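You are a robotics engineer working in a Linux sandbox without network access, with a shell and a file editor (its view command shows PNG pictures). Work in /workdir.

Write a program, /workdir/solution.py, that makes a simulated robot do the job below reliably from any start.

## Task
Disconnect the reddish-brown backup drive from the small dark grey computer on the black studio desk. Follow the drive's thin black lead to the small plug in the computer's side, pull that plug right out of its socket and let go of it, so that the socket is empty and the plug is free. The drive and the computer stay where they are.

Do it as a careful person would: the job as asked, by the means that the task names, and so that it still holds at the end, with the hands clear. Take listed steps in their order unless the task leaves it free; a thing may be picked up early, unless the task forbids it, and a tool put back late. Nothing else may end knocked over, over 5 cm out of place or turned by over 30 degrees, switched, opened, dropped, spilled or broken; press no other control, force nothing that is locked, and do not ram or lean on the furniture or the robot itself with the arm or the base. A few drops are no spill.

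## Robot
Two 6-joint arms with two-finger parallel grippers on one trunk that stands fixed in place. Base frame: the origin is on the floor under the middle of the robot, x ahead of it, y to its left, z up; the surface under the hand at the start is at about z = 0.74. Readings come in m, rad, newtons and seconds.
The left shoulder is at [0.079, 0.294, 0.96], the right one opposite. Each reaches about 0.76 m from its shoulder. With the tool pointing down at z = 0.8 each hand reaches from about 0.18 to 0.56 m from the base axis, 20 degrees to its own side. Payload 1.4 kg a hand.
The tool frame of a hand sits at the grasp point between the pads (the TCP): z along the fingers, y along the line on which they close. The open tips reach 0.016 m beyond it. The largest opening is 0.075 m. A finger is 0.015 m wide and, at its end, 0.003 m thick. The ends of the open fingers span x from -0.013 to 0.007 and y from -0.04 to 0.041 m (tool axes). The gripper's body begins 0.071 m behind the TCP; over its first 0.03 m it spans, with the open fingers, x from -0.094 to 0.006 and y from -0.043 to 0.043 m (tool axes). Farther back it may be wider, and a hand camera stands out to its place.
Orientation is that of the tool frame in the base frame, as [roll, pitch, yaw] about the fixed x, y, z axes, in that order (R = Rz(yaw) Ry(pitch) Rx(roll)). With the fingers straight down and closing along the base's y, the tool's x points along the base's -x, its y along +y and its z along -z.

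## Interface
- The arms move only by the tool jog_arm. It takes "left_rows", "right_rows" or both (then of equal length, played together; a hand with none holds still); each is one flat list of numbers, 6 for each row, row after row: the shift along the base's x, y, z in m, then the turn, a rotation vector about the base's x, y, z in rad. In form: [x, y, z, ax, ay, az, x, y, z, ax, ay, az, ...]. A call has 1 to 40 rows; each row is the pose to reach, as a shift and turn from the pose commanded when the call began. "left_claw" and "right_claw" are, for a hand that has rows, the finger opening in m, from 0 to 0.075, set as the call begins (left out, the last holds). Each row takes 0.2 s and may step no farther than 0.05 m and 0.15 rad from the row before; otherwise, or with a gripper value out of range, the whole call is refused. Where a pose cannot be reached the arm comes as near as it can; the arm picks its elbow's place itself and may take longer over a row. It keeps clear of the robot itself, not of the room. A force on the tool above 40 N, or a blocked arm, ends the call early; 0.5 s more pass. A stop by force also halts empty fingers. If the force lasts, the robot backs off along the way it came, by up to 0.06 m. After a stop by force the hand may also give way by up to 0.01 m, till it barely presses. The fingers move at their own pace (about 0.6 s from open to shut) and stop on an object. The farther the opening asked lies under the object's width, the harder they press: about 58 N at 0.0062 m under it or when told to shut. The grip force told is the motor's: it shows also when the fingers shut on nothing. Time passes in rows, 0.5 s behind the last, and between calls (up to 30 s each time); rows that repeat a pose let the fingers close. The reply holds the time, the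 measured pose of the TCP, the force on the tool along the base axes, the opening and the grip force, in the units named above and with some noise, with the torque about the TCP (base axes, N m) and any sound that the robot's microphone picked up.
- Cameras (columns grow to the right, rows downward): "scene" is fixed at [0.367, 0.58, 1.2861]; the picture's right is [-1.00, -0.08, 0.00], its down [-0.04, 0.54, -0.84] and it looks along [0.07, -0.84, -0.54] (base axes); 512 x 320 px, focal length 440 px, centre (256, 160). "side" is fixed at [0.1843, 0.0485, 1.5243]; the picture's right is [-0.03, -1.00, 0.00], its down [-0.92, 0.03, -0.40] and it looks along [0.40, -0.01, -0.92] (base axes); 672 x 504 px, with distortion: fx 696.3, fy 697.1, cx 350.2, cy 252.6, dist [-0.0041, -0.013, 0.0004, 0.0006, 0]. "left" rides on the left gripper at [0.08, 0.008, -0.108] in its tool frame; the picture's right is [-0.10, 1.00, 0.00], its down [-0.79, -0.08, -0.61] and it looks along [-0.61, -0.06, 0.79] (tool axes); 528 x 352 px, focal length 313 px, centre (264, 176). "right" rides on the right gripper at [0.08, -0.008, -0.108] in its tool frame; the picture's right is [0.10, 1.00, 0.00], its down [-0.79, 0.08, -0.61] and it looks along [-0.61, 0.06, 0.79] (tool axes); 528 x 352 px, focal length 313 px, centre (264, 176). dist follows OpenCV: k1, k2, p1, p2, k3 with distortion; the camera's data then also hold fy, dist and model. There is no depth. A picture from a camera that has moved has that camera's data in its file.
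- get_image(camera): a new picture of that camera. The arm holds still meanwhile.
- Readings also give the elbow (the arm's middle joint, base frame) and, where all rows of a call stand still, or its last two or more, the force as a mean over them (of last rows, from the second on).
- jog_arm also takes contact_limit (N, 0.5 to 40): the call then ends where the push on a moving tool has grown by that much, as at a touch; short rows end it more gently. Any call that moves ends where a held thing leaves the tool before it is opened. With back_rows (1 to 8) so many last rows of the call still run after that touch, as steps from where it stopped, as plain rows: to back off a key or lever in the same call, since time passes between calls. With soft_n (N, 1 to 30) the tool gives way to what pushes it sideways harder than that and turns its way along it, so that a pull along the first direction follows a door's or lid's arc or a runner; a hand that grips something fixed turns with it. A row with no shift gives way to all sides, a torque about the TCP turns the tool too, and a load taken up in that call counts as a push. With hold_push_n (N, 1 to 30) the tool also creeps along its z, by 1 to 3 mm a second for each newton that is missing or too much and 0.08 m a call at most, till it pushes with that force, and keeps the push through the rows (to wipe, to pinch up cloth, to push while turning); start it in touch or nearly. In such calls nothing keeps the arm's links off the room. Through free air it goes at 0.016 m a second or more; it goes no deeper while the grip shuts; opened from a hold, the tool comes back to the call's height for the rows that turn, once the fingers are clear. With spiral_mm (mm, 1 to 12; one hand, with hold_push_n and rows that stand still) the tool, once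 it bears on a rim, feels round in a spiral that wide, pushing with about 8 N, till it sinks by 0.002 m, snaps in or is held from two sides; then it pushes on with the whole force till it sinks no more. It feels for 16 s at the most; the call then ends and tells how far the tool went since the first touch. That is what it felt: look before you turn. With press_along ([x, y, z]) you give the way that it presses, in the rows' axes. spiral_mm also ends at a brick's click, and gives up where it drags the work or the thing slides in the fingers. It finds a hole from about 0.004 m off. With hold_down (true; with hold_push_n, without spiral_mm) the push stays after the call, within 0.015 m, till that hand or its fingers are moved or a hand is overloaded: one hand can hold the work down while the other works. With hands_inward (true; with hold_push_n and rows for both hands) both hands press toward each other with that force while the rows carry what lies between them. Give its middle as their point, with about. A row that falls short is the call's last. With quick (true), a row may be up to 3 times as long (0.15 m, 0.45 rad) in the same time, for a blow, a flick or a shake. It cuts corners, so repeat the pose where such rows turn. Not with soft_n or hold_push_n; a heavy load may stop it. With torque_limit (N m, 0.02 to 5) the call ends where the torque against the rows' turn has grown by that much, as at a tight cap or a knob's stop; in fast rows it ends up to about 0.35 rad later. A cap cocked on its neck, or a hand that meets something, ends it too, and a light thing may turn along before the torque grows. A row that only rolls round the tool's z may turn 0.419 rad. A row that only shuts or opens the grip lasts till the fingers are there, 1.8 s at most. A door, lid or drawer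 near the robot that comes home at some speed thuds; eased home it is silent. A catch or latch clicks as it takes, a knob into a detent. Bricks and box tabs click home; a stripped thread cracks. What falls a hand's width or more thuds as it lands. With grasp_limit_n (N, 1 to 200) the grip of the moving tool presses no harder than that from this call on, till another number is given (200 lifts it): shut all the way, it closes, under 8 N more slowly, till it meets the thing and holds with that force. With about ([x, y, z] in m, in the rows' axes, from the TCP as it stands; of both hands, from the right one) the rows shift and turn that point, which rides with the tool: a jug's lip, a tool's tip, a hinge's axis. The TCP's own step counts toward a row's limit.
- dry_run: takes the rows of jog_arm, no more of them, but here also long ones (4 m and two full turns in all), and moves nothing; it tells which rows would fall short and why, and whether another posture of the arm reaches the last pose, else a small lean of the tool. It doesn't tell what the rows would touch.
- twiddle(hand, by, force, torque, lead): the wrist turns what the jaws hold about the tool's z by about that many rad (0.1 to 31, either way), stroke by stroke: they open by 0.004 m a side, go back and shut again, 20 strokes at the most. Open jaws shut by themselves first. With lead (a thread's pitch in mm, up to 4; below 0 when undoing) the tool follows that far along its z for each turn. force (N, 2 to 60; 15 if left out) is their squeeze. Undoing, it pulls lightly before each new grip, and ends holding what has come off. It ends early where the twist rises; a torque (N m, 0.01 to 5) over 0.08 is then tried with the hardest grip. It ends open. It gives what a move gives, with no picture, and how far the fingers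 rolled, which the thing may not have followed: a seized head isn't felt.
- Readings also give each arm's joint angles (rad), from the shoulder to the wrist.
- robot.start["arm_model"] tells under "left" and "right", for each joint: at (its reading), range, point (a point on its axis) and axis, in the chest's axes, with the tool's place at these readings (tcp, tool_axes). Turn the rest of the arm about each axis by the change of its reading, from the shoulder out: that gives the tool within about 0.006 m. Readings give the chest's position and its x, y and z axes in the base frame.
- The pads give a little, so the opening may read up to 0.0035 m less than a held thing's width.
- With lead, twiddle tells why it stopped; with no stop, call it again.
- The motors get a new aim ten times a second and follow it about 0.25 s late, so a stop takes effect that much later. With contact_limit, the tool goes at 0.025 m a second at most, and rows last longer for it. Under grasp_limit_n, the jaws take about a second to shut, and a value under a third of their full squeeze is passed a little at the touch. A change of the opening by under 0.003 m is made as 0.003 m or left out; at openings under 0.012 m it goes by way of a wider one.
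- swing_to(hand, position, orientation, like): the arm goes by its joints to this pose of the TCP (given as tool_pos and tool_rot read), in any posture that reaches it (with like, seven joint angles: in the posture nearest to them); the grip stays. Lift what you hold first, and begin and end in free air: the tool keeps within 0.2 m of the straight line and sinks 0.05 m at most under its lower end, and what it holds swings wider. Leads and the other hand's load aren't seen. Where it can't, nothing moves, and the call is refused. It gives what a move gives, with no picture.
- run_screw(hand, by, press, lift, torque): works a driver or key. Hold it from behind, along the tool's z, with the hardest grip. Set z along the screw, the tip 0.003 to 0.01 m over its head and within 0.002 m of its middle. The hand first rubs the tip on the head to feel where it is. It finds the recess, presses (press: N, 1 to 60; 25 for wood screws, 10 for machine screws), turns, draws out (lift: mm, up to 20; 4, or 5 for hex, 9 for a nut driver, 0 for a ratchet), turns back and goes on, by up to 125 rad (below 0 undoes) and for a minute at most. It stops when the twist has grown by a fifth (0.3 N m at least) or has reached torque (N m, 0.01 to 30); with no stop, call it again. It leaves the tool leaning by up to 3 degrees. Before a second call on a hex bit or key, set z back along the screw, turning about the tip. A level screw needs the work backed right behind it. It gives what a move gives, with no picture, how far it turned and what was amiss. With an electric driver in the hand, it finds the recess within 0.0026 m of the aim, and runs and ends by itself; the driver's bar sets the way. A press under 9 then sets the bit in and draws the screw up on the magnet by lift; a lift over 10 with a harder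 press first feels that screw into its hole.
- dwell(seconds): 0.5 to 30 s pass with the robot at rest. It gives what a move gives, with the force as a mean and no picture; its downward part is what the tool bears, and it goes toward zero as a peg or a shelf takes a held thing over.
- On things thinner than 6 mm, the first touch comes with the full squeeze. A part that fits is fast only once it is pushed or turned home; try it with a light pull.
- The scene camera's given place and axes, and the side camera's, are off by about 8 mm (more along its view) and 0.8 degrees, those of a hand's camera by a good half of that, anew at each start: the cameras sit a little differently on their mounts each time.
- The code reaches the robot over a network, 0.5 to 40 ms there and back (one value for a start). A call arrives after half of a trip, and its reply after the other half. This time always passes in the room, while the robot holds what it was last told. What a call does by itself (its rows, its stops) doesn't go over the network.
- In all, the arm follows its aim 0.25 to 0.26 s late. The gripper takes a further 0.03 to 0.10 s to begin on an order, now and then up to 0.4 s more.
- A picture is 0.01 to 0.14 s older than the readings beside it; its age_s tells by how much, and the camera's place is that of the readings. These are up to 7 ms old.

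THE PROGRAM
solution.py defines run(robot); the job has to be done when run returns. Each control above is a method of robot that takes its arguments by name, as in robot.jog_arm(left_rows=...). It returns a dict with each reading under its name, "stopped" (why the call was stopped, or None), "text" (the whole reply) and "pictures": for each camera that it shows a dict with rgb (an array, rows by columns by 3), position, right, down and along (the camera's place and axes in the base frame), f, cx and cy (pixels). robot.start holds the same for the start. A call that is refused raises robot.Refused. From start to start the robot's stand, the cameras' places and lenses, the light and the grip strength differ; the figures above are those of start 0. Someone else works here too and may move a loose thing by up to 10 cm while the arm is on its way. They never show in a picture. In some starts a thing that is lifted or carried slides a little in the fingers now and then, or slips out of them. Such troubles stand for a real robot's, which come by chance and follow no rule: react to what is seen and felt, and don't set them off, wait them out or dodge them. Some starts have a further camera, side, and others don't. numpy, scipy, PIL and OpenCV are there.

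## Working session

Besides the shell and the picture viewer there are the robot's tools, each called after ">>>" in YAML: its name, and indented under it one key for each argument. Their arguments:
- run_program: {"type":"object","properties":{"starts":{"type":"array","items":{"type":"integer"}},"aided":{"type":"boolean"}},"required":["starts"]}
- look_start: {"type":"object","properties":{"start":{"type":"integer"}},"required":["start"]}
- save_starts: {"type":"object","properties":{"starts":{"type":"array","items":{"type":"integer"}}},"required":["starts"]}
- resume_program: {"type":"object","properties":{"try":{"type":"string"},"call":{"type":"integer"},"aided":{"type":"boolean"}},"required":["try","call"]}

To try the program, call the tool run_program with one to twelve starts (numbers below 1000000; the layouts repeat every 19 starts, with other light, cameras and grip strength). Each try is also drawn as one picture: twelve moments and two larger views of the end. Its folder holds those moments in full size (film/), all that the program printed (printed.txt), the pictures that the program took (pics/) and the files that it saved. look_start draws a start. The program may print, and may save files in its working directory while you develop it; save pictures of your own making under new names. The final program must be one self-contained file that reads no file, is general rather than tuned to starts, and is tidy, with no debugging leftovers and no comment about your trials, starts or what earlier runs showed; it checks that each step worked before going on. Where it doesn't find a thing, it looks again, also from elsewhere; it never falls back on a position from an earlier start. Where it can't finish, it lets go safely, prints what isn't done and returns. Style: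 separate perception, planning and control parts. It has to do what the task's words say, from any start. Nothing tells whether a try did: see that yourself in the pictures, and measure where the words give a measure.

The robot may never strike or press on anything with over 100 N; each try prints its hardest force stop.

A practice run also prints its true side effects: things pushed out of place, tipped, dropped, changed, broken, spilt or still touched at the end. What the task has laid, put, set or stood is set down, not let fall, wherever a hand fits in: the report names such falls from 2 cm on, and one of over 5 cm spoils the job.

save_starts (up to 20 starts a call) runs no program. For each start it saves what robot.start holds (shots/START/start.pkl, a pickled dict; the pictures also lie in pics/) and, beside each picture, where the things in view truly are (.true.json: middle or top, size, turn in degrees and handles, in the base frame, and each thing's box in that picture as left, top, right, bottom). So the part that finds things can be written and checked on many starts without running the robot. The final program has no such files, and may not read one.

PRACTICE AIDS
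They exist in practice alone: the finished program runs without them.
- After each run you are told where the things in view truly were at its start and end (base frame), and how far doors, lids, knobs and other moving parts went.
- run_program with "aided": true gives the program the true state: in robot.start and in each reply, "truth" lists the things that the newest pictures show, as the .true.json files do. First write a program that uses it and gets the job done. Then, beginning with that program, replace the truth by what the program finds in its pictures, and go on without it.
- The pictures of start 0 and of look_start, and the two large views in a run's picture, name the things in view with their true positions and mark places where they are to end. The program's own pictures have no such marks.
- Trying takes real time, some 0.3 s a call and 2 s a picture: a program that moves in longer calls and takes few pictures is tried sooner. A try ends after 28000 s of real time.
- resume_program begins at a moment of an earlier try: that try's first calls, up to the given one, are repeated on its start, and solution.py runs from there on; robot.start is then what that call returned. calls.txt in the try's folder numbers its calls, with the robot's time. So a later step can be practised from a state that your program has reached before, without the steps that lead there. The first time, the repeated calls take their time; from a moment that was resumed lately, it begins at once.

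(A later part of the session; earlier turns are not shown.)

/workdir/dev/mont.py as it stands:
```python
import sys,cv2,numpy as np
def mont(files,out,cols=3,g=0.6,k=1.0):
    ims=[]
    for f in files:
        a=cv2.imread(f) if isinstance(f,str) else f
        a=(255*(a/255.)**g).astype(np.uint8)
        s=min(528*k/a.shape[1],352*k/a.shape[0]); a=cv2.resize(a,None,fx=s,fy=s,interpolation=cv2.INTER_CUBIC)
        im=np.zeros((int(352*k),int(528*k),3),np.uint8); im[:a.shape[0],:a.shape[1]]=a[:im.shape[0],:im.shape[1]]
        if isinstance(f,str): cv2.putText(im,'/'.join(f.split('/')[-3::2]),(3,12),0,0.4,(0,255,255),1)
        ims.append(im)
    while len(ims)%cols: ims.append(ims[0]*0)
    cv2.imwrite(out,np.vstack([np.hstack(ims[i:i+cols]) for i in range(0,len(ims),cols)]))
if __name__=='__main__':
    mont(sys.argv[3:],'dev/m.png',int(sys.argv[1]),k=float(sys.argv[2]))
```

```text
truly, at the start (base frame, m): backup drive plug middle [0.485, -0.018, 0.79], turned 81.0 degrees; typing key l middle [0.316, 0.091, 0.753], slid to -0.0 (shut 0.0, open 0.002); typing key o middle [0.336, 0.097, 0.753], slid to -0.0 (shut 0.0, open 0.002); typing key semicolon middle [0.316, 0.069, 0.753], slid to -0.0 (shut 0.0, open 0.002); typing key p middle [0.336, 0.075, 0.753], slid to -0.0 (shut 0.0, open 0.002); typing key k middle [0.316, 0.112, 0.753], slid to -0.0 (shut 0.0, open 0.002); typing key full stop middle [0.296, 0.085, 0.753], slid to -0.0 (shut 0.0, open 0.002); typing key comma middle [0.296, 0.106, 0.753], slid to -0.0 (shut 0.0, open 0.002); typing key i middle [0.336, 0.118, 0.753], slid to -0.0 (shut 0.0, open 0.002); typing key solidus middle [0.296, 0.063, 0.753], slid to -0.0 (shut 0.0, open 0.002); typing key zero middle [0.356, 0.081, 0.753], slid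 to -0.0 (shut 0.0, open 0.002); typing key left square bracket middle [0.336, 0.054, 0.753], slid to -0.0 (shut 0.0, open 0.002); typing key nine middle [0.356, 0.103, 0.753], slid to -0.0 (shut 0.0, open 0.002); typing key j middle [0.316, 0.134, 0.753], slid to -0.0 (shut 0.0, open 0.002); typing key hyphen-minus middle [0.356, 0.06, 0.753], slid to -0.0 (shut 0.0, open 0.002); typing key m middle [0.296, 0.128, 0.753], slid to -0.0 (shut 0.0, open 0.002)
truly, at the end (base frame, m): backup drive plug middle [0.528, -0.005, 0.748], turned 151.0 degrees; typing key b middle [0.296, 0.171, 0.753], slid to -0.0 (shut 0.0, open 0.002); space bar middle [0.275, 0.16, 0.753], slid to -0.0 (shut 0.0, open 0.003); typing key g middle [0.316, 0.177, 0.753], slid to -0.0 (shut 0.0, open 0.002); typing key n middle [0.296, 0.149, 0.753], slid to -0.0 (shut 0.0, open 0.002); typing key h middle [0.316, 0.155, 0.753], slid to -0.0 (shut 0.0, open 0.002); typing key w middle [0.336, 0.247, 0.753], slid to -0.0 (shut 0.0, open 0.002); typing key y middle [0.336, 0.161, 0.753], slid to -0.0 (shut 0.0, open 0.002); trackpad middle [0.318, -0.275, 0.744], turned -93.0 degrees; typing key four middle [0.356, 0.21, 0.753], slid to -0.0 (shut 0.0, open 0.002); typing key m middle [0.296, 0.128, 0.753], slid to -0.0 (shut 0.0, open 0.002); typing key five middle [0.356, 0.189, 0.753], slid to -0.0 (shut 0.0, open 0.002); typing key three middle [0.356, 0.232, 0.753], slid to -0.0 (shut 0.0, open 0.002); typing key j middle [0.316, 0.134, 0.753], slid to -0.0 (shut 0.0, open 0.002); typing key six middle [0.356, 0.167, 0.753], slid to -0.0 (shut 0.0, open 0.002); typing key u middle [0.336, 0.14, 0.753], slid to -0.0 (shut 0.0, open 0.002)
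truly, parts that move: typing key l slides from 0 (shut) to 2 (open) mm: -0 at the start, -0 to -0 on the way, -0 at the end; typing key o slides from 0 (shut) to 2 (open) mm: -0 at the start, -0 to -0 on the way, -0 at the end; typing key semicolon slides from 0 (shut) to 2 (open) mm: -0 at the start, -0 to -0 on the way, -0 at the end; typing key p slides from 0 (shut) to 2 (open) mm: -0 at the start, -0 to -0 on the way, -0 at the end; typing key k slides from 0 (shut) to 2 (open) mm: -0 at the start, -0 to -0 on the way, -0 at the end; typing key full stop slides from 0 (shut) to 2 (open) mm: -0 at the start, -0 to -0 on the way, -0 at the end; typing key comma slides from 0 (shut) to 2 (open) mm: -0 at the start, -0 to -0 on the way, -0 at the end; typing key i slides from 0 (shut) to 2 (open) mm: -0 at the start, -0 to -0 on the way, -0 at the end
The socket is empty and the plug is free.

start 23864: the program ran to its end; ended at 67 s after 42 calls; force stops 0; side effects: none; picture: runs/031_start23864/film.png
truly, at the start (base frame, m): backup drive plug middle [0.535, 0.032, 0.79], turned 81.0 degrees; typing key comma middle [0.346, 0.156, 0.753], slid to -0.0 (shut 0.0, open 0.002); typing key m middle [0.346, 0.178, 0.753], slid to -0.0 (shut 0.0, open 0.002); space bar middle [0.325, 0.21, 0.753], slid to -0.0 (shut 0.0, open 0.003); typing key full stop middle [0.346, 0.135, 0.753], slid to -0.0 (shut 0.0, open 0.002); typing key n middle [0.346, 0.199, 0.753], slid to -0.0 (shut 0.0, open 0.002); typing key solidus middle [0.346, 0.113, 0.753], slid to -0.0 (shut 0.0, open 0.002); typing key k middle [0.366, 0.162, 0.753], slid to -0.0 (shut 0.0, open 0.002); typing key j middle [0.366, 0.184, 0.753], slid to -0.0 (shut 0.0, open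 0.002); typing key l middle [0.366, 0.141, 0.753], slid to -0.0 (shut 0.0, open 0.002); typing key b middle [0.346, 0.221, 0.753], slid to -0.0 (shut 0.0, open 0.002); typing key h middle [0.366, 0.205, 0.753], slid to -0.0 (shut 0.0, open 0.002); typing key semicolon middle [0.366, 0.119, 0.753], slid to -0.0 (shut 0.0, open 0.002); trackpad middle [0.368, -0.225, 0.744], turned -93.0 degrees; typing key i middle [0.386, 0.168, 0.753], slid to -0.0 (shut 0.0, open 0.002); typing key o middle [0.386, 0.147, 0.753], slid to -0.0 (shut 0.0, open 0.002)
truly, at the end (base frame, m): backup drive plug middle [0.57, 0.045, 0.748], turned 152.0 degrees; space bar middle [0.325, 0.21, 0.753], slid to -0.0 (shut 0.0, open 0.003); typing key b middle [0.346, 0.221, 0.753], slid to -0.0 (shut 0.0, open 0.002); typing key n middle [0.346, 0.199, 0.753], slid to -0.0 (shut 0.0, open 0.002); typing key v middle [0.346, 0.242, 0.753], slid to -0.0 (shut 0.0, open 0.002); typing key m middle [0.346, 0.178, 0.753], slid to -0.0 (shut 0.0, open 0.002); typing key c middle [0.346, 0.264, 0.753], slid to -0.0 (shut 0.0, open 0.002); typing key comma middle [0.346, 0.156, 0.753], slid to -0.0 (shut 0.0, open 0.002); typing key h middle [0.366, 0.205, 0.753], slid to -0.0 (shut 0.0, open 0.002); typing key g middle [0.366, 0.227, 0.753], slid to -0.0 (shut 0.0, open 0.002); typing key j middle [0.366, 0.184, 0.753], slid to -0.0 (shut 0.0, open 0.002); typing key x middle [0.346, 0.285, 0.753], slid to -0.0 (shut 0.0, open 0.002); typing key k middle [0.366, 0.162, 0.753], slid to -0.0 (shut 0.0, open 0.002); typing key full stop middle [0.346, 0.135, 0.753], slid to -0.0 (shut 0.0, open 0.002); typing key d middle [0.366, 0.27, 0.753], slid to -0.0 (shut 0.0, open 0.002); trackpad middle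 [0.368, -0.225, 0.744], turned -93.0 degrees
truly, parts that move: typing key comma slides from 0 (shut) to 2 (open) mm: -0 at the start, -0 to -0 on the way, -0 at the end; typing key m slides from 0 (shut) to 2 (open) mm: -0 at the start, -0 to -0 on the way, -0 at the end; space bar slides from 0 (shut) to 3 (open) mm: -0 at the start, -0 to -0 on the way, -0 at the end; typing key full stop slides from 0 (shut) to 2 (open) mm: -0 at the start, -0 to -0 on the way, -0 at the end; typing key n slides from 0 (shut) to 2 (open) mm: -0 at the start, -0 to -0 on the way, -0 at the end; typing key solidus slides from 0 (shut) to 2 (open) mm: -0 at the start, -0 to -0 on the way, -0 at the end; typing key k slides from 0 (shut) to 2 (open) mm: -0 at the start, -0 to -0 on the way, -0 at the end; typing key j slides from 0 (shut) to 2 (open) mm: -0 at the start, -0 to -0 on the way, -0 at the end
The socket is empty and the plug is free.

start 34975: the program ran to its end; ended at 64 s after 39 calls; force stops 0; side effects: none; picture: runs/031_start34975/film.png
truly, at the start (base frame, m): backup drive plug middle [0.485, -0.018, 0.79], turned 81.0 degrees; lock key middle [0.35, -0.045, 0.753], slid to -0.0 (shut 0.0, open 0.003); enter key middle [0.307, 0.0, 0.753], slid to -0.0 (shut 0.0, open 0.003); typing key n middle [0.296, 0.149, 0.753], slid to -0.0 (shut 0.0, open 0.002); typing key h middle [0.316, 0.155, 0.753], slid to -0.0 (shut 0.0, open 0.002); typing key j middle [0.316, 0.134, 0.753], slid to -0.0 (shut 0.0, open 0.002); typing key b middle [0.296, 0.171, 0.753], slid to -0.0 (shut 0.0, open 0.002); typing key m middle [0.296, 0.128, 0.753], slid to -0.0 (shut 0.0, open 0.002); space bar middle [0.275, 0.16, 0.753], slid to -0.0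 (shut 0.0, open 0.003); typing key g middle [0.316, 0.177, 0.753], slid to -0.0 (shut 0.0, open 0.002); typing key u middle [0.336, 0.14, 0.753], slid to -0.0 (shut 0.0, open 0.002); typing key y middle [0.336, 0.161, 0.753], slid to -0.0 (shut 0.0, open 0.002); typing key k middle [0.316, 0.112, 0.753], slid to -0.0 (shut 0.0, open 0.002); typing key v middle [0.296, 0.192, 0.753], slid to -0.0 (shut 0.0, open 0.002); typing key comma middle [0.296, 0.106, 0.753], slid to -0.0 (shut 0.0, open 0.002); typing key i middle [0.336, 0.118, 0.753], slid to -0.0 (shut 0.0, open 0.002)
truly, at the end (base frame, m): backup drive plug middle [0.523, -0.002, 0.748], turned 152.0 degrees; typing key c middle [0.296, 0.214, 0.753], slid to -0.0 (shut 0.0, open 0.002); typing key v middle [0.296, 0.192, 0.753], slid to -0.0 (shut 0.0, open 0.002); typing key x middle [0.296, 0.235, 0.753], slid to -0.0 (shut 0.0, open 0.002); typing key d middle [0.316, 0.22, 0.753], slid to -0.0 (shut 0.0, open 0.002); typing key f middle [0.316, 0.198, 0.753], slid to -0.0 (shut 0.0, open 0.002); typing key b middle [0.296, 0.171, 0.753], slid to -0.0 (shut 0.0, open 0.002); typing key z middle [0.296, 0.257, 0.753], slid to -0.0 (shut 0.0, open 0.002); typing key s middle [0.316, 0.241, 0.753], slid to -0.0 (shut 0.0, open 0.002); space bar middle [0.275, 0.16, 0.753], slid to -0.0 (shut 0.0, open 0.003); typing key g middle [0.316, 0.177, 0.753], slid to -0.0 (shut 0.0, open 0.002); typing key r middle [0.336, 0.204, 0.753], slid to -0.0 (shut 0.0, open 0.002); typing key e middle [0.336, 0.226, 0.753], slid to -0.0 (shut 0.0, open 0.002); typing key a middle [0.316, 0.263, 0.753], slid to -0.0 (shut 0.0, open 0.002); typing key n middle [0.296, 0.149, 0.753], slid to -0.0 (shut 0.0, open 0.002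); typing key t middle [0.336, 0.183, 0.753], slid to -0.0 (shut 0.0, open 0.002)
truly, parts that move: lock key slides from 0 (shut) to 3 (open) mm: -0 at the start, -0 to -0 on the way, -0 at the end; enter key slides from 0 (shut) to 3 (open) mm: -0 at the start, -0 to -0 on the way, -0 at the end; typing key n slides from 0 (shut) to 2 (open) mm: -0 at the start, -0 to -0 on the way, -0 at the end; typing key h slides from 0 (shut) to 2 (open) mm: -0 at the start, -0 to -0 on the way, -0 at the end; typing key j slides from 0 (shut) to 2 (open) mm: -0 at the start, -0 to -0 on the way, -0 at the end; typing key b slides from 0 (shut) to 2 (open) mm: -0 at the start, -0 to -0 on the way, -0 at the end; typing key m slides from 0 (shut) to 2 (open) mm: -0 at the start, -0 to -0 on the way, -0 at the end; space bar slides from 0 (shut) to 3 (open) mm: -0 at the start, -0 to -0 on the way, -0 at the end
The socket is empty and the plug is free.

start 46186: the program ran to its end; ended at 82 s after 49 calls; force stops 0; side effects: none; picture: runs/031_start46186/film.png
truly, at the start (base frame, m): backup drive plug middle [0.485, -0.018, 0.79], turned 81.0 degrees; typing key m middle [0.296, 0.128, 0.753], slid to -0.0 (shut 0.0, open 0.002); typing key j middle [0.316, 0.134, 0.753], slid to -0.0 (shut 0.0, open 0.002); typing key n middle [0.296, 0.149, 0.753], slid to -0.0 (shut 0.0, open 0.002); typing key k middle [0.316, 0.112, 0.753], slid to -0.0 (shut 0.0, open 0.002); typing key h middle [0.316, 0.155, 0.753], slid to -0.0 (shut 0.0, open 0.002); typing key comma middle [0.296, 0.106, 0.753], slid to -0.0 (shut 0.0, open 0.002); typing key u middle [0.336, 0.14, 0.753], slid to -0.0 (shut 0.0, open 0.002); typing key i middle [0.336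, 0.118, 0.753], slid to -0.0 (shut 0.0, open 0.002); typing key b middle [0.296, 0.171, 0.753], slid to -0.0 (shut 0.0, open 0.002); space bar middle [0.275, 0.16, 0.753], slid to -0.0 (shut 0.0, open 0.003); typing key y middle [0.336, 0.161, 0.753], slid to -0.0 (shut 0.0, open 0.002); typing key l middle [0.316, 0.091, 0.753], slid to -0.0 (shut 0.0, open 0.002); typing key g middle [0.316, 0.177, 0.753], slid to -0.0 (shut 0.0, open 0.002); typing key o middle [0.336, 0.097, 0.753], slid to -0.0 (shut 0.0, open 0.002); typing key full stop middle [0.296, 0.085, 0.753], slid to -0.0 (shut 0.0, open 0.002)
truly, at the end (base frame, m): backup drive plug middle [0.528, -0.002, 0.748], turned 153.0 degrees; typing key c middle [0.296, 0.214, 0.753], slid to -0.0 (shut 0.0, open 0.002); typing key v middle [0.296, 0.192, 0.753], slid to -0.0 (shut 0.0, open 0.002); typing key x middle [0.296, 0.235, 0.753], slid to -0.0 (shut 0.0, open 0.002); typing key b middle [0.296, 0.171, 0.753], slid to -0.0 (shut 0.0, open 0.002); typing key f middle [0.316, 0.198, 0.753], slid to -0.0 (shut 0.0, open 0.002); typing key d middle [0.316, 0.22, 0.753], slid to -0.0 (shut 0.0, open 0.002); space bar middle [0.275, 0.16, 0.753], slid to -0.0 (shut 0.0, open 0.003); typing key g middle [0.316, 0.177, 0.753], slid to -0.0 (shut 0.0, open 0.002); typing key s middle [0.316, 0.241, 0.753], slid to -0.0 (shut 0.0, open 0.002); typing key z middle [0.296, 0.257, 0.753], slid to -0.0 (shut 0.0, open 0.002); typing key n middle [0.296, 0.149, 0.753], slid to -0.0 (shut 0.0, open 0.002); typing key r middle [0.336, 0.204, 0.753], slid to -0.0 (shut 0.0, open 0.002); typing key e middle [0.336, 0.226, 0.753], slid to -0.0 (shut 0.0, open 0.002); typing key h middle [0.316, 0.155, 0.753],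 slid to -0.0 (shut 0.0, open 0.002); typing key t middle [0.336, 0.183, 0.753], slid to -0.0 (shut 0.0, open 0.002)
truly, parts that move: typing key m slides from 0 (shut) to 2 (open) mm: -0 at the start, -0 to -0 on the way, -0 at the end; typing key j slides from 0 (shut) to 2 (open) mm: -0 at the start, -0 to -0 on the way, -0 at the end; typing key n slides from 0 (shut) to 2 (open) mm: -0 at the start, -0 to -0 on the way, -0 at the end; typing key k slides from 0 (shut) to 2 (open) mm: -0 at the start, -0 to -0 on the way, -0 at the end; typing key h slides from 0 (shut) to 2 (open) mm: -0 at the start, -0 to -0 on the way, -0 at the end; typing key comma slides from 0 (shut) to 2 (open) mm: -0 at the start, -0 to -0 on the way, -0 at the end; typing key u slides from 0 (shut) to 2 (open) mm: -0 at the start, -0 to -0 on the way, -0 at the end; typing key i slides from 0 (shut) to 2 (open) mm: -0 at the start, -0 to -0 on the way, -0 at the end
The socket is empty and the plug is free.

start 57297: the program ran to its end; ended at 67 s after 42 calls; force stops 0; side effects: none; picture: runs/031_start57297/film.png
truly, at the start (base frame, m): backup drive plug middle [0.535, -0.018, 0.79], turned 81.0 degrees; typing key m middle [0.346, 0.128, 0.753], slid to -0.0 (shut 0.0, open 0.002); typing key comma middle [0.346, 0.106, 0.753], slid to -0.0 (shut 0.0, open 0.002); space bar middle [0.325, 0.16, 0.753], slid to -0.0 (shut 0.0, open 0.003); typing key n middle [0.346, 0.149, 0.753], slid to -0.0 (shut 0.0, open 0.002); typing key full stop middle [0.346, 0.085, 0.753], slid to -0.0 (shut 0.0, open 0.002); typing key k middle [0.366, 0.112, 0.753], slid to -0.0 (shut 0.0, open 0.002); typing key j middle [0.366, 0.134, 0.753], slid to -0.0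 (shut 0.0, open 0.002); typing key b middle [0.346, 0.171, 0.753], slid to -0.0 (shut 0.0, open 0.002); typing key l middle [0.366, 0.091, 0.753], slid to -0.0 (shut 0.0, open 0.002); typing key h middle [0.366, 0.155, 0.753], slid to -0.0 (shut 0.0, open 0.002); typing key solidus middle [0.346, 0.063, 0.753], slid to -0.0 (shut 0.0, open 0.002); typing key i middle [0.386, 0.118, 0.753], slid to -0.0 (shut 0.0, open 0.002); typing key semicolon middle [0.366, 0.069, 0.753], slid to -0.0 (shut 0.0, open 0.002); typing key u middle [0.386, 0.14, 0.753], slid to -0.0 (shut 0.0, open 0.002); typing key g middle [0.366, 0.177, 0.753], slid to -0.0 (shut 0.0, open 0.002)
truly, at the end (base frame, m): backup drive plug middle [0.579, -0.004, 0.749], turned 174.0 degrees; space bar middle [0.325, 0.16, 0.753], slid to -0.0 (shut 0.0, open 0.003); typing key z middle [0.346, 0.257, 0.753], slid to -0.0 (shut 0.0, open 0.002); typing key s middle [0.366, 0.241, 0.753], slid to -0.0 (shut 0.0, open 0.002); typing key a middle [0.366, 0.263, 0.753], slid to -0.0 (shut 0.0, open 0.002); typing key h middle [0.366, 0.155, 0.753], slid to -0.0 (shut 0.0, open 0.002); typing key m middle [0.346, 0.128, 0.753], slid to -0.0 (shut 0.0, open 0.002); typing key e middle [0.386, 0.226, 0.753], slid to -0.0 (shut 0.0, open 0.002); typing key t middle [0.386, 0.183, 0.753], slid to -0.0 (shut 0.0, open 0.002); typing key w middle [0.386, 0.247, 0.753], slid to -0.0 (shut 0.0, open 0.002); typing key j middle [0.366, 0.134, 0.753], slid to -0.0 (shut 0.0, open 0.002); typing key y middle [0.386, 0.161, 0.753], slid to -0.0 (shut 0.0, open 0.002); typing key q middle [0.386, 0.269, 0.753], slid to -0.0 (shut 0.0, open 0.002); trackpad middle [0.368, -0.275, 0.744], turned -93.0 degrees;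 typing key comma middle [0.346, 0.106, 0.753], slid to -0.0 (shut 0.0, open 0.002); stream alerts knob middle [0.352, 0.36, 0.779], turned to 135.0 degrees (shut 0.0, open 270.0)
truly, parts that move: typing key m slides from 0 (shut) to 2 (open) mm: -0 at the start, -0 to -0 on the way, -0 at the end; typing key comma slides from 0 (shut) to 2 (open) mm: -0 at the start, -0 to -0 on the way, -0 at the end; space bar slides from 0 (shut) to 3 (open) mm: -0 at the start, -0 to -0 on the way, -0 at the end; typing key n slides from 0 (shut) to 2 (open) mm: -0 at the start, -0 to -0 on the way, -0 at the end; typing key full stop slides from 0 (shut) to 2 (open) mm: -0 at the start, -0 to -0 on the way, -0 at the end; typing key k slides from 0 (shut) to 2 (open) mm: -0 at the start, -0 to -0 on the way, -0 at the end; typing key j slides from 0 (shut) to 2 (open) mm: -0 at the start, -0 to -0 on the way, -0 at the end; typing key b slides from 0 (shut) to 2 (open) mm: -0 at the start, -0 to -0 on the way, -0 at the end
The socket is empty and the plug is free.

start 68408: the program ran to its end; ended at 62 s after 37 calls; force stops 0; side effects: none; picture: runs/031_start68408/film.png
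truly, at the start (base frame, m): backup drive plug middle [0.485, -0.018, 0.79], turned 81.0 degrees; backup start button middle [0.526, -0.22, 0.889], slid to -0.0 (shut 0.0, open 0.003); typing key six middle [0.356, 0.167, 0.753], slid to -0.0 (shut 0.0, open 0.002); typing key five middle [0.356, 0.189, 0.753], slid to -0.0 (shut 0.0, open 0.002); typing key y middle [0.336, 0.161, 0.753], slid to -0.0 (shut 0.0, open 0.002); typing key t middle [0.336, 0.183, 0.753], slid to -0.0 (shut 0.0, open 0.002); typing key seven middle [0.356, 0.146, 0.753], slid to -0.0 (shut 0.0, open 0.002); typing key u middle [0.336, 0.14, 0.753], slid to -0.0 (shut 0.0, open 0.002); typing key r middle [0.336, 0.204, 0.753], slid to -0.0 (shut 0.0, open 0.002); typing key g middle [0.316, 0.177, 0.753], slid to -0.0 (shut 0.0, open 0.002); typing key four middle [0.356, 0.21, 0.753], slid to -0.0 (shut 0.0, open 0.002); typing key h middle [0.316, 0.155, 0.753], slid to -0.0 (shut 0.0, open 0.002); typing key f middle [0.316, 0.198, 0.753], slid to -0.0 (shut 0.0, open 0.002); typing key eight middle [0.356, 0.124, 0.753], slid to -0.0 (shut 0.0, open 0.002); typing key j middle [0.316, 0.134, 0.753], slid to -0.0 (shut 0.0, open 0.002); typing key i middle [0.336, 0.118, 0.753], slid to -0.0 (shut 0.0, open 0.002)
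truly, at the end (base frame, m): backup drive plug middle [0.523, -0.002, 0.748], turned 150.0 degrees; typing key c middle [0.296, 0.214, 0.753], slid to -0.0 (shut 0.0, open 0.002); typing key v middle [0.296, 0.192, 0.753], slid to -0.0 (shut 0.0, open 0.002); typing key x middle [0.296, 0.235, 0.753], slid to -0.0 (shut 0.0, open 0.002); typing key b middle [0.296, 0.171, 0.753], slid to -0.0 (shut 0.0, open 0.002); space bar middle [0.275, 0.16, 0.753], slid to -0.0 (shut 0.0, open 0.003); typing key f middle [0.316, 0.198, 0.753], slid to -0.0 (shut 0.0, open 0.002); typing key d middle [0.316, 0.22, 0.753], slid to -0.0 (shut 0.0, open 0.002); typing key g middle [0.316, 0.177, 0.753], slid to -0.0 (shut 0.0, open 0.002); typing key z middle [0.296, 0.257, 0.753], slid to -0.0 (shut 0.0, open 0.002); typing key s middle [0.316, 0.241, 0.753], slid to -0.0 (shut 0.0, open 0.002); typing key n middle [0.296, 0.149, 0.753], slid to -0.0 (shut 0.0, open 0.002); typing key r middle [0.336, 0.204, 0.753], slid to -0.0 (shut 0.0, open 0.002); typing key h middle [0.316, 0.155, 0.753], slid to -0.0 (shut 0.0, open 0.002); typing key t middle [0.336, 0.183, 0.753], slid to -0.0 (shut 0.0, open 0.002); typing key e middle [0.336, 0.226, 0.753], slid to -0.0 (shut 0.0, open 0.002)
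truly, parts that move: backup start button slides from 0 (shut) to 3 (open) mm: -0 at the start, -0 to -0 on the way, -0 at the end; typing key six slides from 0 (shut) to 2 (open) mm: -0 at the start, -0 to -0 on the way, -0 at the end; typing key five slides from 0 (shut) to 2 (open) mm: -0 at the start, -0 to -0 on the way, -0 at the end; typing key y slides from 0 (shut) to 2 (open) mm: -0 at the start, -0 to -0 on the way, -0 at the end; typing key t slides from 0 (shut) to 2 (open) mm: -0 at the start, -0 to -0 on the way, -0 at the end; typing key seven slides from 0 (shut) to 2 (open) mm: -0 at the start, -0 to -0 on the way, -0 at the end; typing key u slides from 0 (shut) to 2 (open) mm: -0 at the start, -0 to -0 on the way, -0 at the end; typing key r slides from 0 (shut) to 2 (open) mm: -0 at the start, -0 to -0 on the way, -0 at the end
The socket is empty and the plug is free.

start 79519: the program ran to its end; ended at 76 s after 47 calls; force stops 0; side effects: none; picture: runs/031_start79519/film.png
truly, at the start (base frame, m): backup drive plug middle [0.535, -0.018, 0.79], turned 81.0 degrees; typing key comma middle [0.346, 0.106, 0.753], slid to -0.0 (shut 0.0, open 0.002); typing key full stop middle [0.346, 0.085, 0.753], slid to -0.0 (shut 0.0, open 0.002); typing key m middle [0.346, 0.128, 0.753], slid to -0.0 (shut 0.0, open 0.002); typing key solidus middle [0.346, 0.063, 0.753], slid to -0.0 (shut 0.0, open 0.002); typing key l middle [0.366, 0.091, 0.753], slid to -0.0 (shut 0.0, open 0.002); typing key k middle [0.366, 0.112, 0.753], slid to -0.0 (shut 0.0, open 0.002); typing key semicolon middle [0.366, 0.069, 0.753], slid to -0.0 (shut 0.0, open 0.002); typing key n middle [0.346, 0.149, 0.753], slid to -0.0 (shut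 0.0, open 0.002); typing key j middle [0.366, 0.134, 0.753], slid to -0.0 (shut 0.0, open 0.002); space bar middle [0.325, 0.16, 0.753], slid to -0.0 (shut 0.0, open 0.003); typing key o middle [0.386, 0.097, 0.753], slid to -0.0 (shut 0.0, open 0.002); typing key i middle [0.386, 0.118, 0.753], slid to -0.0 (shut 0.0, open 0.002); typing key p middle [0.386, 0.075, 0.753], slid to -0.0 (shut 0.0, open 0.002); typing key h middle [0.366, 0.155, 0.753], slid to -0.0 (shut 0.0, open 0.002); computer keyboard middle [0.365, 0.11, 0.745], turned -90.0 degrees
truly, at the end (base frame, m): backup drive plug middle [0.577, -0.004, 0.748], turned 156.0 degrees; space bar middle [0.325, 0.16, 0.753], slid to -0.0 (shut 0.0, open 0.003); typing key c middle [0.346, 0.214, 0.753], slid to -0.0 (shut 0.0, open 0.002); typing key v middle [0.346, 0.192, 0.753], slid to -0.0 (shut 0.0, open 0.002); typing key x middle [0.346, 0.235, 0.753], slid to -0.0 (shut 0.0, open 0.002); typing key b middle [0.346, 0.171, 0.753], slid to -0.0 (shut 0.0, open 0.002); typing key z middle [0.346, 0.257, 0.753], slid to -0.0 (shut 0.0, open 0.002); typing key d middle [0.366, 0.22, 0.753], slid to -0.0 (shut 0.0, open 0.002); typing key f middle [0.366, 0.198, 0.753], slid to -0.0 (shut 0.0, open 0.002); typing key n middle [0.346, 0.149, 0.753], slid to -0.0 (shut 0.0, open 0.002); typing key s middle [0.366, 0.241, 0.753], slid to -0.0 (shut 0.0, open 0.002); typing key g middle [0.366, 0.177, 0.753], slid to -0.0 (shut 0.0, open 0.002); typing key a middle [0.366, 0.263, 0.753], slid to -0.0 (shut 0.0, open 0.002); typing key h middle [0.366, 0.155, 0.753], slid to -0.0 (shut 0.0, open 0.002); typing key m middle [0.346, 0.128, 0.753], slid to -0.0 (shut 0.0, open 0.002); typing key r middle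 [0.386, 0.204, 0.753], slid to -0.0 (shut 0.0, open 0.002)
truly, parts that move: typing key comma slides from 0 (shut) to 2 (open) mm: -0 at the start, -0 to -0 on the way, -0 at the end; typing key full stop slides from 0 (shut) to 2 (open) mm: -0 at the start, -0 to -0 on the way, -0 at the end; typing key m slides from 0 (shut) to 2 (open) mm: -0 at the start, -0 to -0 on the way, -0 at the end; typing key solidus slides from 0 (shut) to 2 (open) mm: -0 at the start, -0 to -0 on the way, -0 at the end; typing key l slides from 0 (shut) to 2 (open) mm: -0 at the start, -0 to -0 on the way, -0 at the end; typing key k slides from 0 (shut) to 2 (open) mm: -0 at the start, -0 to -0 on the way, -0 at the end; typing key semicolon slides from 0 (shut) to 2 (open) mm: -0 at the start, -0 to -0 on the way, -0 at the end; typing key n slides from 0 (shut) to 2 (open) mm: -0 at the start, -0 to -0 on the way, -0 at the end
The socket is empty and the plug is free.

start 90630: the program ran to its end; ended at 65 s after 39 calls; force stops 0; side effects: none; picture: runs/031_start90630/film.png
truly, at the start (base frame, m): backup drive plug middle [0.535, 0.032, 0.79], turned 81.0 degrees; typing key comma middle [0.346, 0.156, 0.753], slid to -0.0 (shut 0.0, open 0.002); typing key full stop middle [0.346, 0.135, 0.753], slid to -0.0 (shut 0.0, open 0.002); typing key m middle [0.346, 0.178, 0.753], slid to -0.0 (shut 0.0, open 0.002); typing key solidus middle [0.346, 0.113, 0.753], slid to -0.0 (shut 0.0, open 0.002); space bar middle [0.325, 0.21, 0.753], slid to -0.0 (shut 0.0, open 0.003); typing key n middle [0.346, 0.199, 0.753], slid to -0.0 (shut 0.0, open 0.002); typing key k middle [0.366, 0.162, 0.753], slid to -0.0 (shut 0.0, open 0.002); typing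 key l middle [0.366, 0.141, 0.753], slid to -0.0 (shut 0.0, open 0.002); typing key j middle [0.366, 0.184, 0.753], slid to -0.0 (shut 0.0, open 0.002); typing key semicolon middle [0.366, 0.119, 0.753], slid to -0.0 (shut 0.0, open 0.002); typing key b middle [0.346, 0.221, 0.753], slid to -0.0 (shut 0.0, open 0.002); typing key h middle [0.366, 0.205, 0.753], slid to -0.0 (shut 0.0, open 0.002); typing key o middle [0.386, 0.147, 0.753], slid to -0.0 (shut 0.0, open 0.002); typing key i middle [0.386, 0.168, 0.753], slid to -0.0 (shut 0.0, open 0.002); computer keyboard middle [0.365, 0.16, 0.745], turned -90.0 degrees
truly, at the end (base frame, m): backup drive plug middle [0.574, 0.047, 0.748], turned 150.0 degrees; space bar middle [0.325, 0.21, 0.753], slid to -0.0 (shut 0.0, open 0.003); typing key b middle [0.346, 0.221, 0.753], slid to -0.0 (shut 0.0, open 0.002); typing key n middle [0.346, 0.199, 0.753], slid to -0.0 (shut 0.0, open 0.002); typing key v middle [0.346, 0.242, 0.753], slid to -0.0 (shut 0.0, open 0.002); typing key m middle [0.346, 0.178, 0.753], slid to -0.0 (shut 0.0, open 0.002); typing key c middle [0.346, 0.264, 0.753], slid to -0.0 (shut 0.0, open 0.002); typing key comma middle [0.346, 0.156, 0.753], slid to -0.0 (shut 0.0, open 0.002); typing key h middle [0.366, 0.205, 0.753], slid to -0.0 (shut 0.0, open 0.002); typing key g middle [0.366, 0.227, 0.753], slid to -0.0 (shut 0.0, open 0.002); typing key j middle [0.366, 0.184, 0.753], slid to -0.0 (shut 0.0, open 0.002); typing key f middle [0.366, 0.248, 0.753], slid to -0.0 (shut 0.0, open 0.002); typing key x middle [0.346, 0.285, 0.753], slid to -0.0 (shut 0.0, open 0.002); typing key k middle [0.366, 0.162, 0.753], slid to -0.0 (shut 0.0, open 0.002); typing key full stop middle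 [0.346, 0.135, 0.753], slid to -0.0 (shut 0.0, open 0.002); trackpad middle [0.368, -0.225, 0.744], turned -93.0 degrees
truly, parts that move: typing key comma slides from 0 (shut) to 2 (open) mm: -0 at the start, -0 to -0 on the way, -0 at the end; typing key full stop slides from 0 (shut) to 2 (open) mm: -0 at the start, -0 to -0 on the way, -0 at the end; typing key m slides from 0 (shut) to 2 (open) mm: -0 at the start, -0 to -0 on the way, -0 at the end; typing key solidus slides from 0 (shut) to 2 (open) mm: -0 at the start, -0 to -0 on the way, -0 at the end; space bar slides from 0 (shut) to 3 (open) mm: -0 at the start, -0 to -0 on the way, -0 at the end; typing key n slides from 0 (shut) to 2 (open) mm: -0 at the start, -0 to -0 on the way, -0 at the end; typing key k slides from 0 (shut) to 2 (open) mm: -0 at the start, -0 to -0 on the way, -0 at the end; typing key l slides from 0 (shut) to 2 (open) mm: -0 at the start, -0 to -0 on the way, -0 at the end
The socket is empty and the plug is free.

start 101741: the program ran to its end; ended at 64 s after 38 calls; force stops 0; side effects: none; picture: runs/031_start101741/film.png
truly, at the start (base frame, m): backup drive plug middle [0.485, -0.018, 0.79], turned 81.0 degrees; typing key six middle [0.356, 0.167, 0.753], slid to -0.0 (shut 0.0, open 0.002); typing key five middle [0.356, 0.189, 0.753], slid to -0.0 (shut 0.0, open 0.002); typing key t middle [0.336, 0.183, 0.753], slid to -0.0 (shut 0.0, open 0.002); typing key y middle [0.336, 0.161, 0.753], slid to -0.0 (shut 0.0, open 0.002); typing key seven middle [0.356, 0.146, 0.753], slid to -0.0 (shut 0.0, open 0.002); typing key four middle [0.356, 0.21, 0.753], slid to -0.0 (shut 0.0, open 0.002); typing key r middle [0.336, 0.204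, 0.753], slid to -0.0 (shut 0.0, open 0.002); typing key u middle [0.336, 0.14, 0.753], slid to -0.0 (shut 0.0, open 0.002); typing key g middle [0.316, 0.177, 0.753], slid to -0.0 (shut 0.0, open 0.002); typing key h middle [0.316, 0.155, 0.753], slid to -0.0 (shut 0.0, open 0.002); typing key eight middle [0.356, 0.124, 0.753], slid to -0.0 (shut 0.0, open 0.002); typing key f middle [0.316, 0.198, 0.753], slid to -0.0 (shut 0.0, open 0.002); typing key j middle [0.316, 0.134, 0.753], slid to -0.0 (shut 0.0, open 0.002); typing key e middle [0.336, 0.226, 0.753], slid to -0.0 (shut 0.0, open 0.002); typing key i middle [0.336, 0.118, 0.753], slid to -0.0 (shut 0.0, open 0.002)
truly, at the end (base frame, m): backup drive plug middle [0.53, -0.005, 0.748], turned 153.0 degrees; typing key c middle [0.296, 0.214, 0.753], slid to -0.0 (shut 0.0, open 0.002); typing key v middle [0.296, 0.192, 0.753], slid to -0.0 (shut 0.0, open 0.002); typing key x middle [0.296, 0.235, 0.753], slid to -0.0 (shut 0.0, open 0.002); typing key d middle [0.316, 0.22, 0.753], slid to -0.0 (shut 0.0, open 0.002); typing key f middle [0.316, 0.198, 0.753], slid to -0.0 (shut 0.0, open 0.002); typing key b middle [0.296, 0.171, 0.753], slid to -0.0 (shut 0.0, open 0.002); typing key z middle [0.296, 0.257, 0.753], slid to -0.0 (shut 0.0, open 0.002); space bar middle [0.275, 0.16, 0.753], slid to -0.0 (shut 0.0, open 0.003); typing key s middle [0.316, 0.241, 0.753], slid to -0.0 (shut 0.0, open 0.002); typing key g middle [0.316, 0.177, 0.753], slid to -0.0 (shut 0.0, open 0.002); typing key r middle [0.336, 0.204, 0.753], slid to -0.0 (shut 0.0, open 0.002); typing key e middle [0.336, 0.226, 0.753], slid to -0.0 (shut 0.0, open 0.002); typing key n middle [0.296, 0.149, 0.753], slid to -0.0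 (shut 0.0, open 0.002); typing key a middle [0.316, 0.263, 0.753], slid to -0.0 (shut 0.0, open 0.002); typing key t middle [0.336, 0.183, 0.753], slid to -0.0 (shut 0.0, open 0.002)
truly, parts that move: typing key six slides from 0 (shut) to 2 (open) mm: -0 at the start, -0 to -0 on the way, -0 at the end; typing key five slides from 0 (shut) to 2 (open) mm: -0 at the start, -0 to -0 on the way, -0 at the end; typing key t slides from 0 (shut) to 2 (open) mm: -0 at the start, -0 to -0 on the way, -0 at the end; typing key y slides from 0 (shut) to 2 (open) mm: -0 at the start, -0 to -0 on the way, -0 at the end; typing key seven slides from 0 (shut) to 2 (open) mm: -0 at the start, -0 to -0 on the way, -0 at the end; typing key four slides from 0 (shut) to 2 (open) mm: -0 at the start, -0 to -0 on the way, -0 at the end; typing key r slides from 0 (shut) to 2 (open) mm: -0 at the start, -0 to -0 on the way, -0 at the end; typing key u slides from 0 (shut) to 2 (open) mm: -0 at the start, -0 to -0 on the way, -0 at the end
The socket is empty and the plug is free.
```

```bash
cd /workdir; md5sum solution.py runs/03[01]_*/solution.py | cut -c1-32 | sort | uniq -c; cat runs/03[01]_*/printed.txt | sort | uniq -c
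python3 - <<'E'
import cv2,glob,numpy as np
tiles=[]
for d in sorted(glob.glob('runs/03[01]_*')):
    fs=sorted(glob.glob(d+'/film/*.png'))
    a,b=cv2.imread(fs[0]),cv2.imread(fs[-1])
    if not tiles: print(a.shape)
    ga,gb=(cv2.cvtColor(x,cv2.COLOR_BGR2GRAY) for x in (a,b))
    t=np.dstack([ga,gb,ga]); t=(255*(t/255.)**0.6).astype(np.uint8)
    t=cv2.resize(t,(320,200),interpolation=cv2.INTER_AREA)
    cv2.putText(t,d.split('start')[1],(3,12),0,0.45,(0,255,255),1)
    tiles.append(t)
cv2.imwrite('dev/overlay.png',np.vstack([np.hstack(tiles[i:i+4]) for i in range(0,24,4)]))
E
python3 dev/mont.py 4 0.75 $(for d in runs/031_start*; do ls $d/pics/*_left.png | tail -1; done)
```

```text
     25 e5a796605aad9a4bd9fb6aa0b593309c
     24 The socket is empty and the plug is free.
(400, 640, 3)
```

View /workdir/dev/m.png

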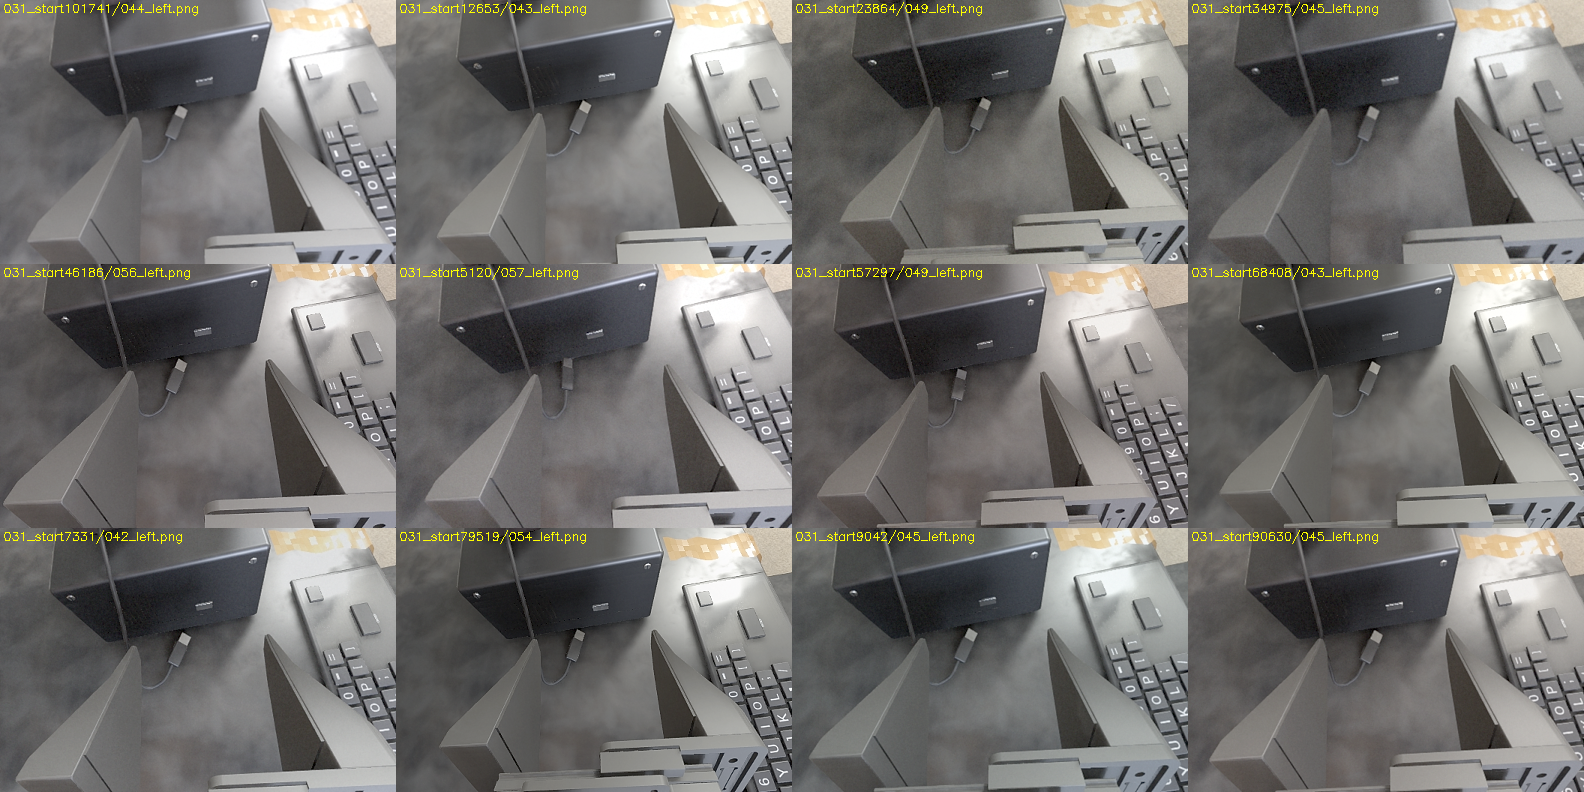

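View /workdir/dev/overlay.png

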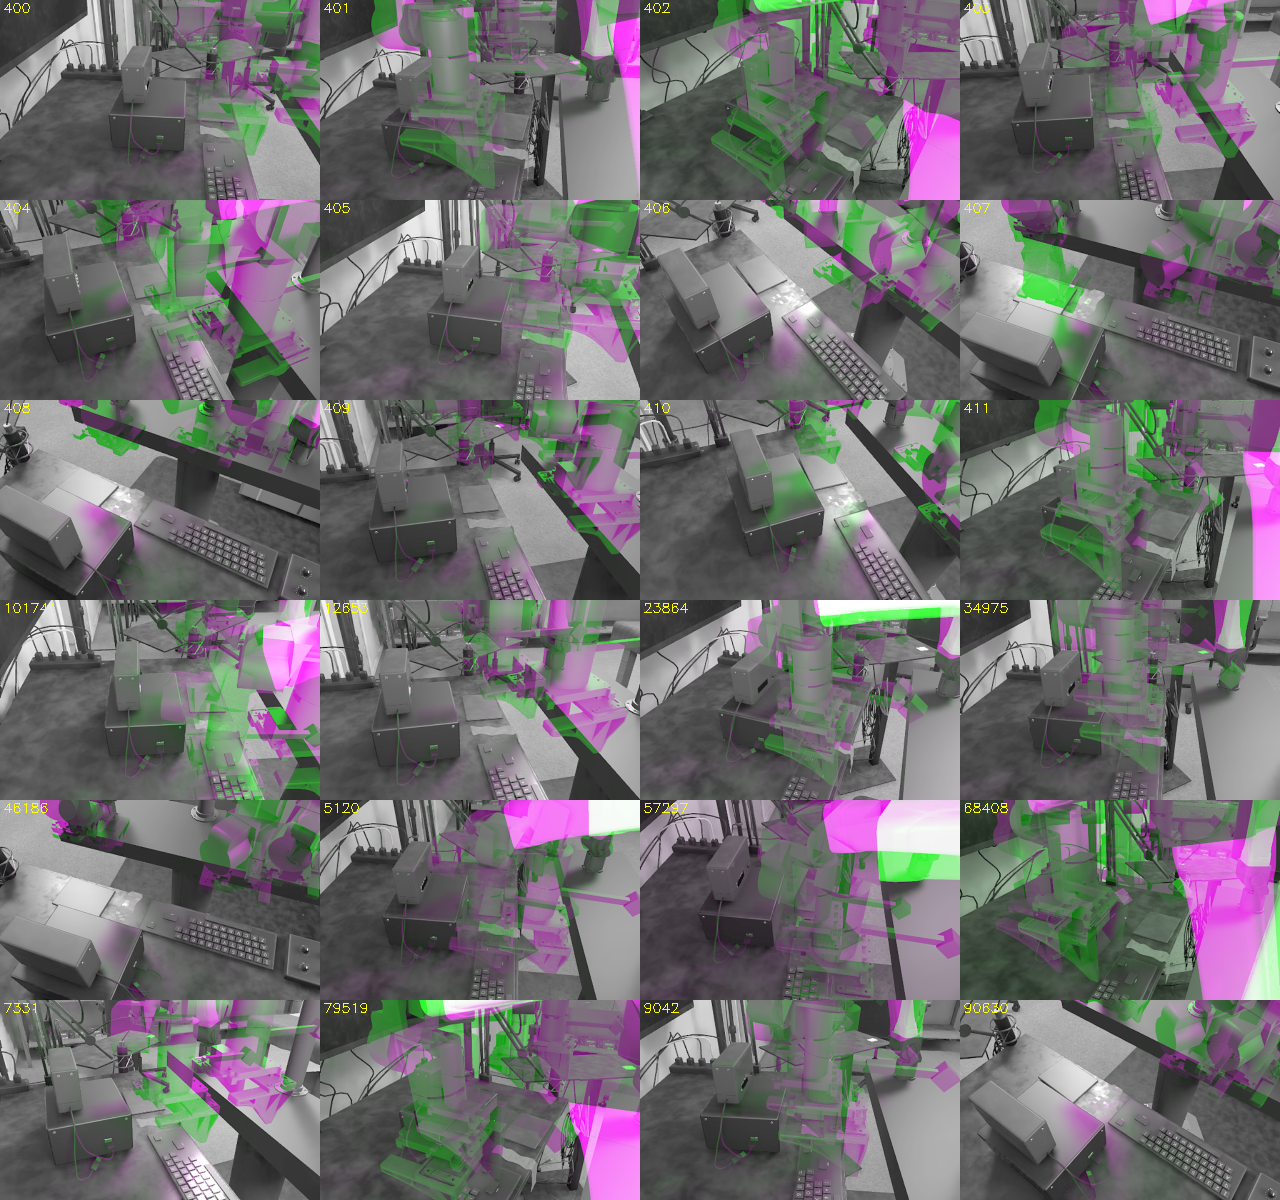

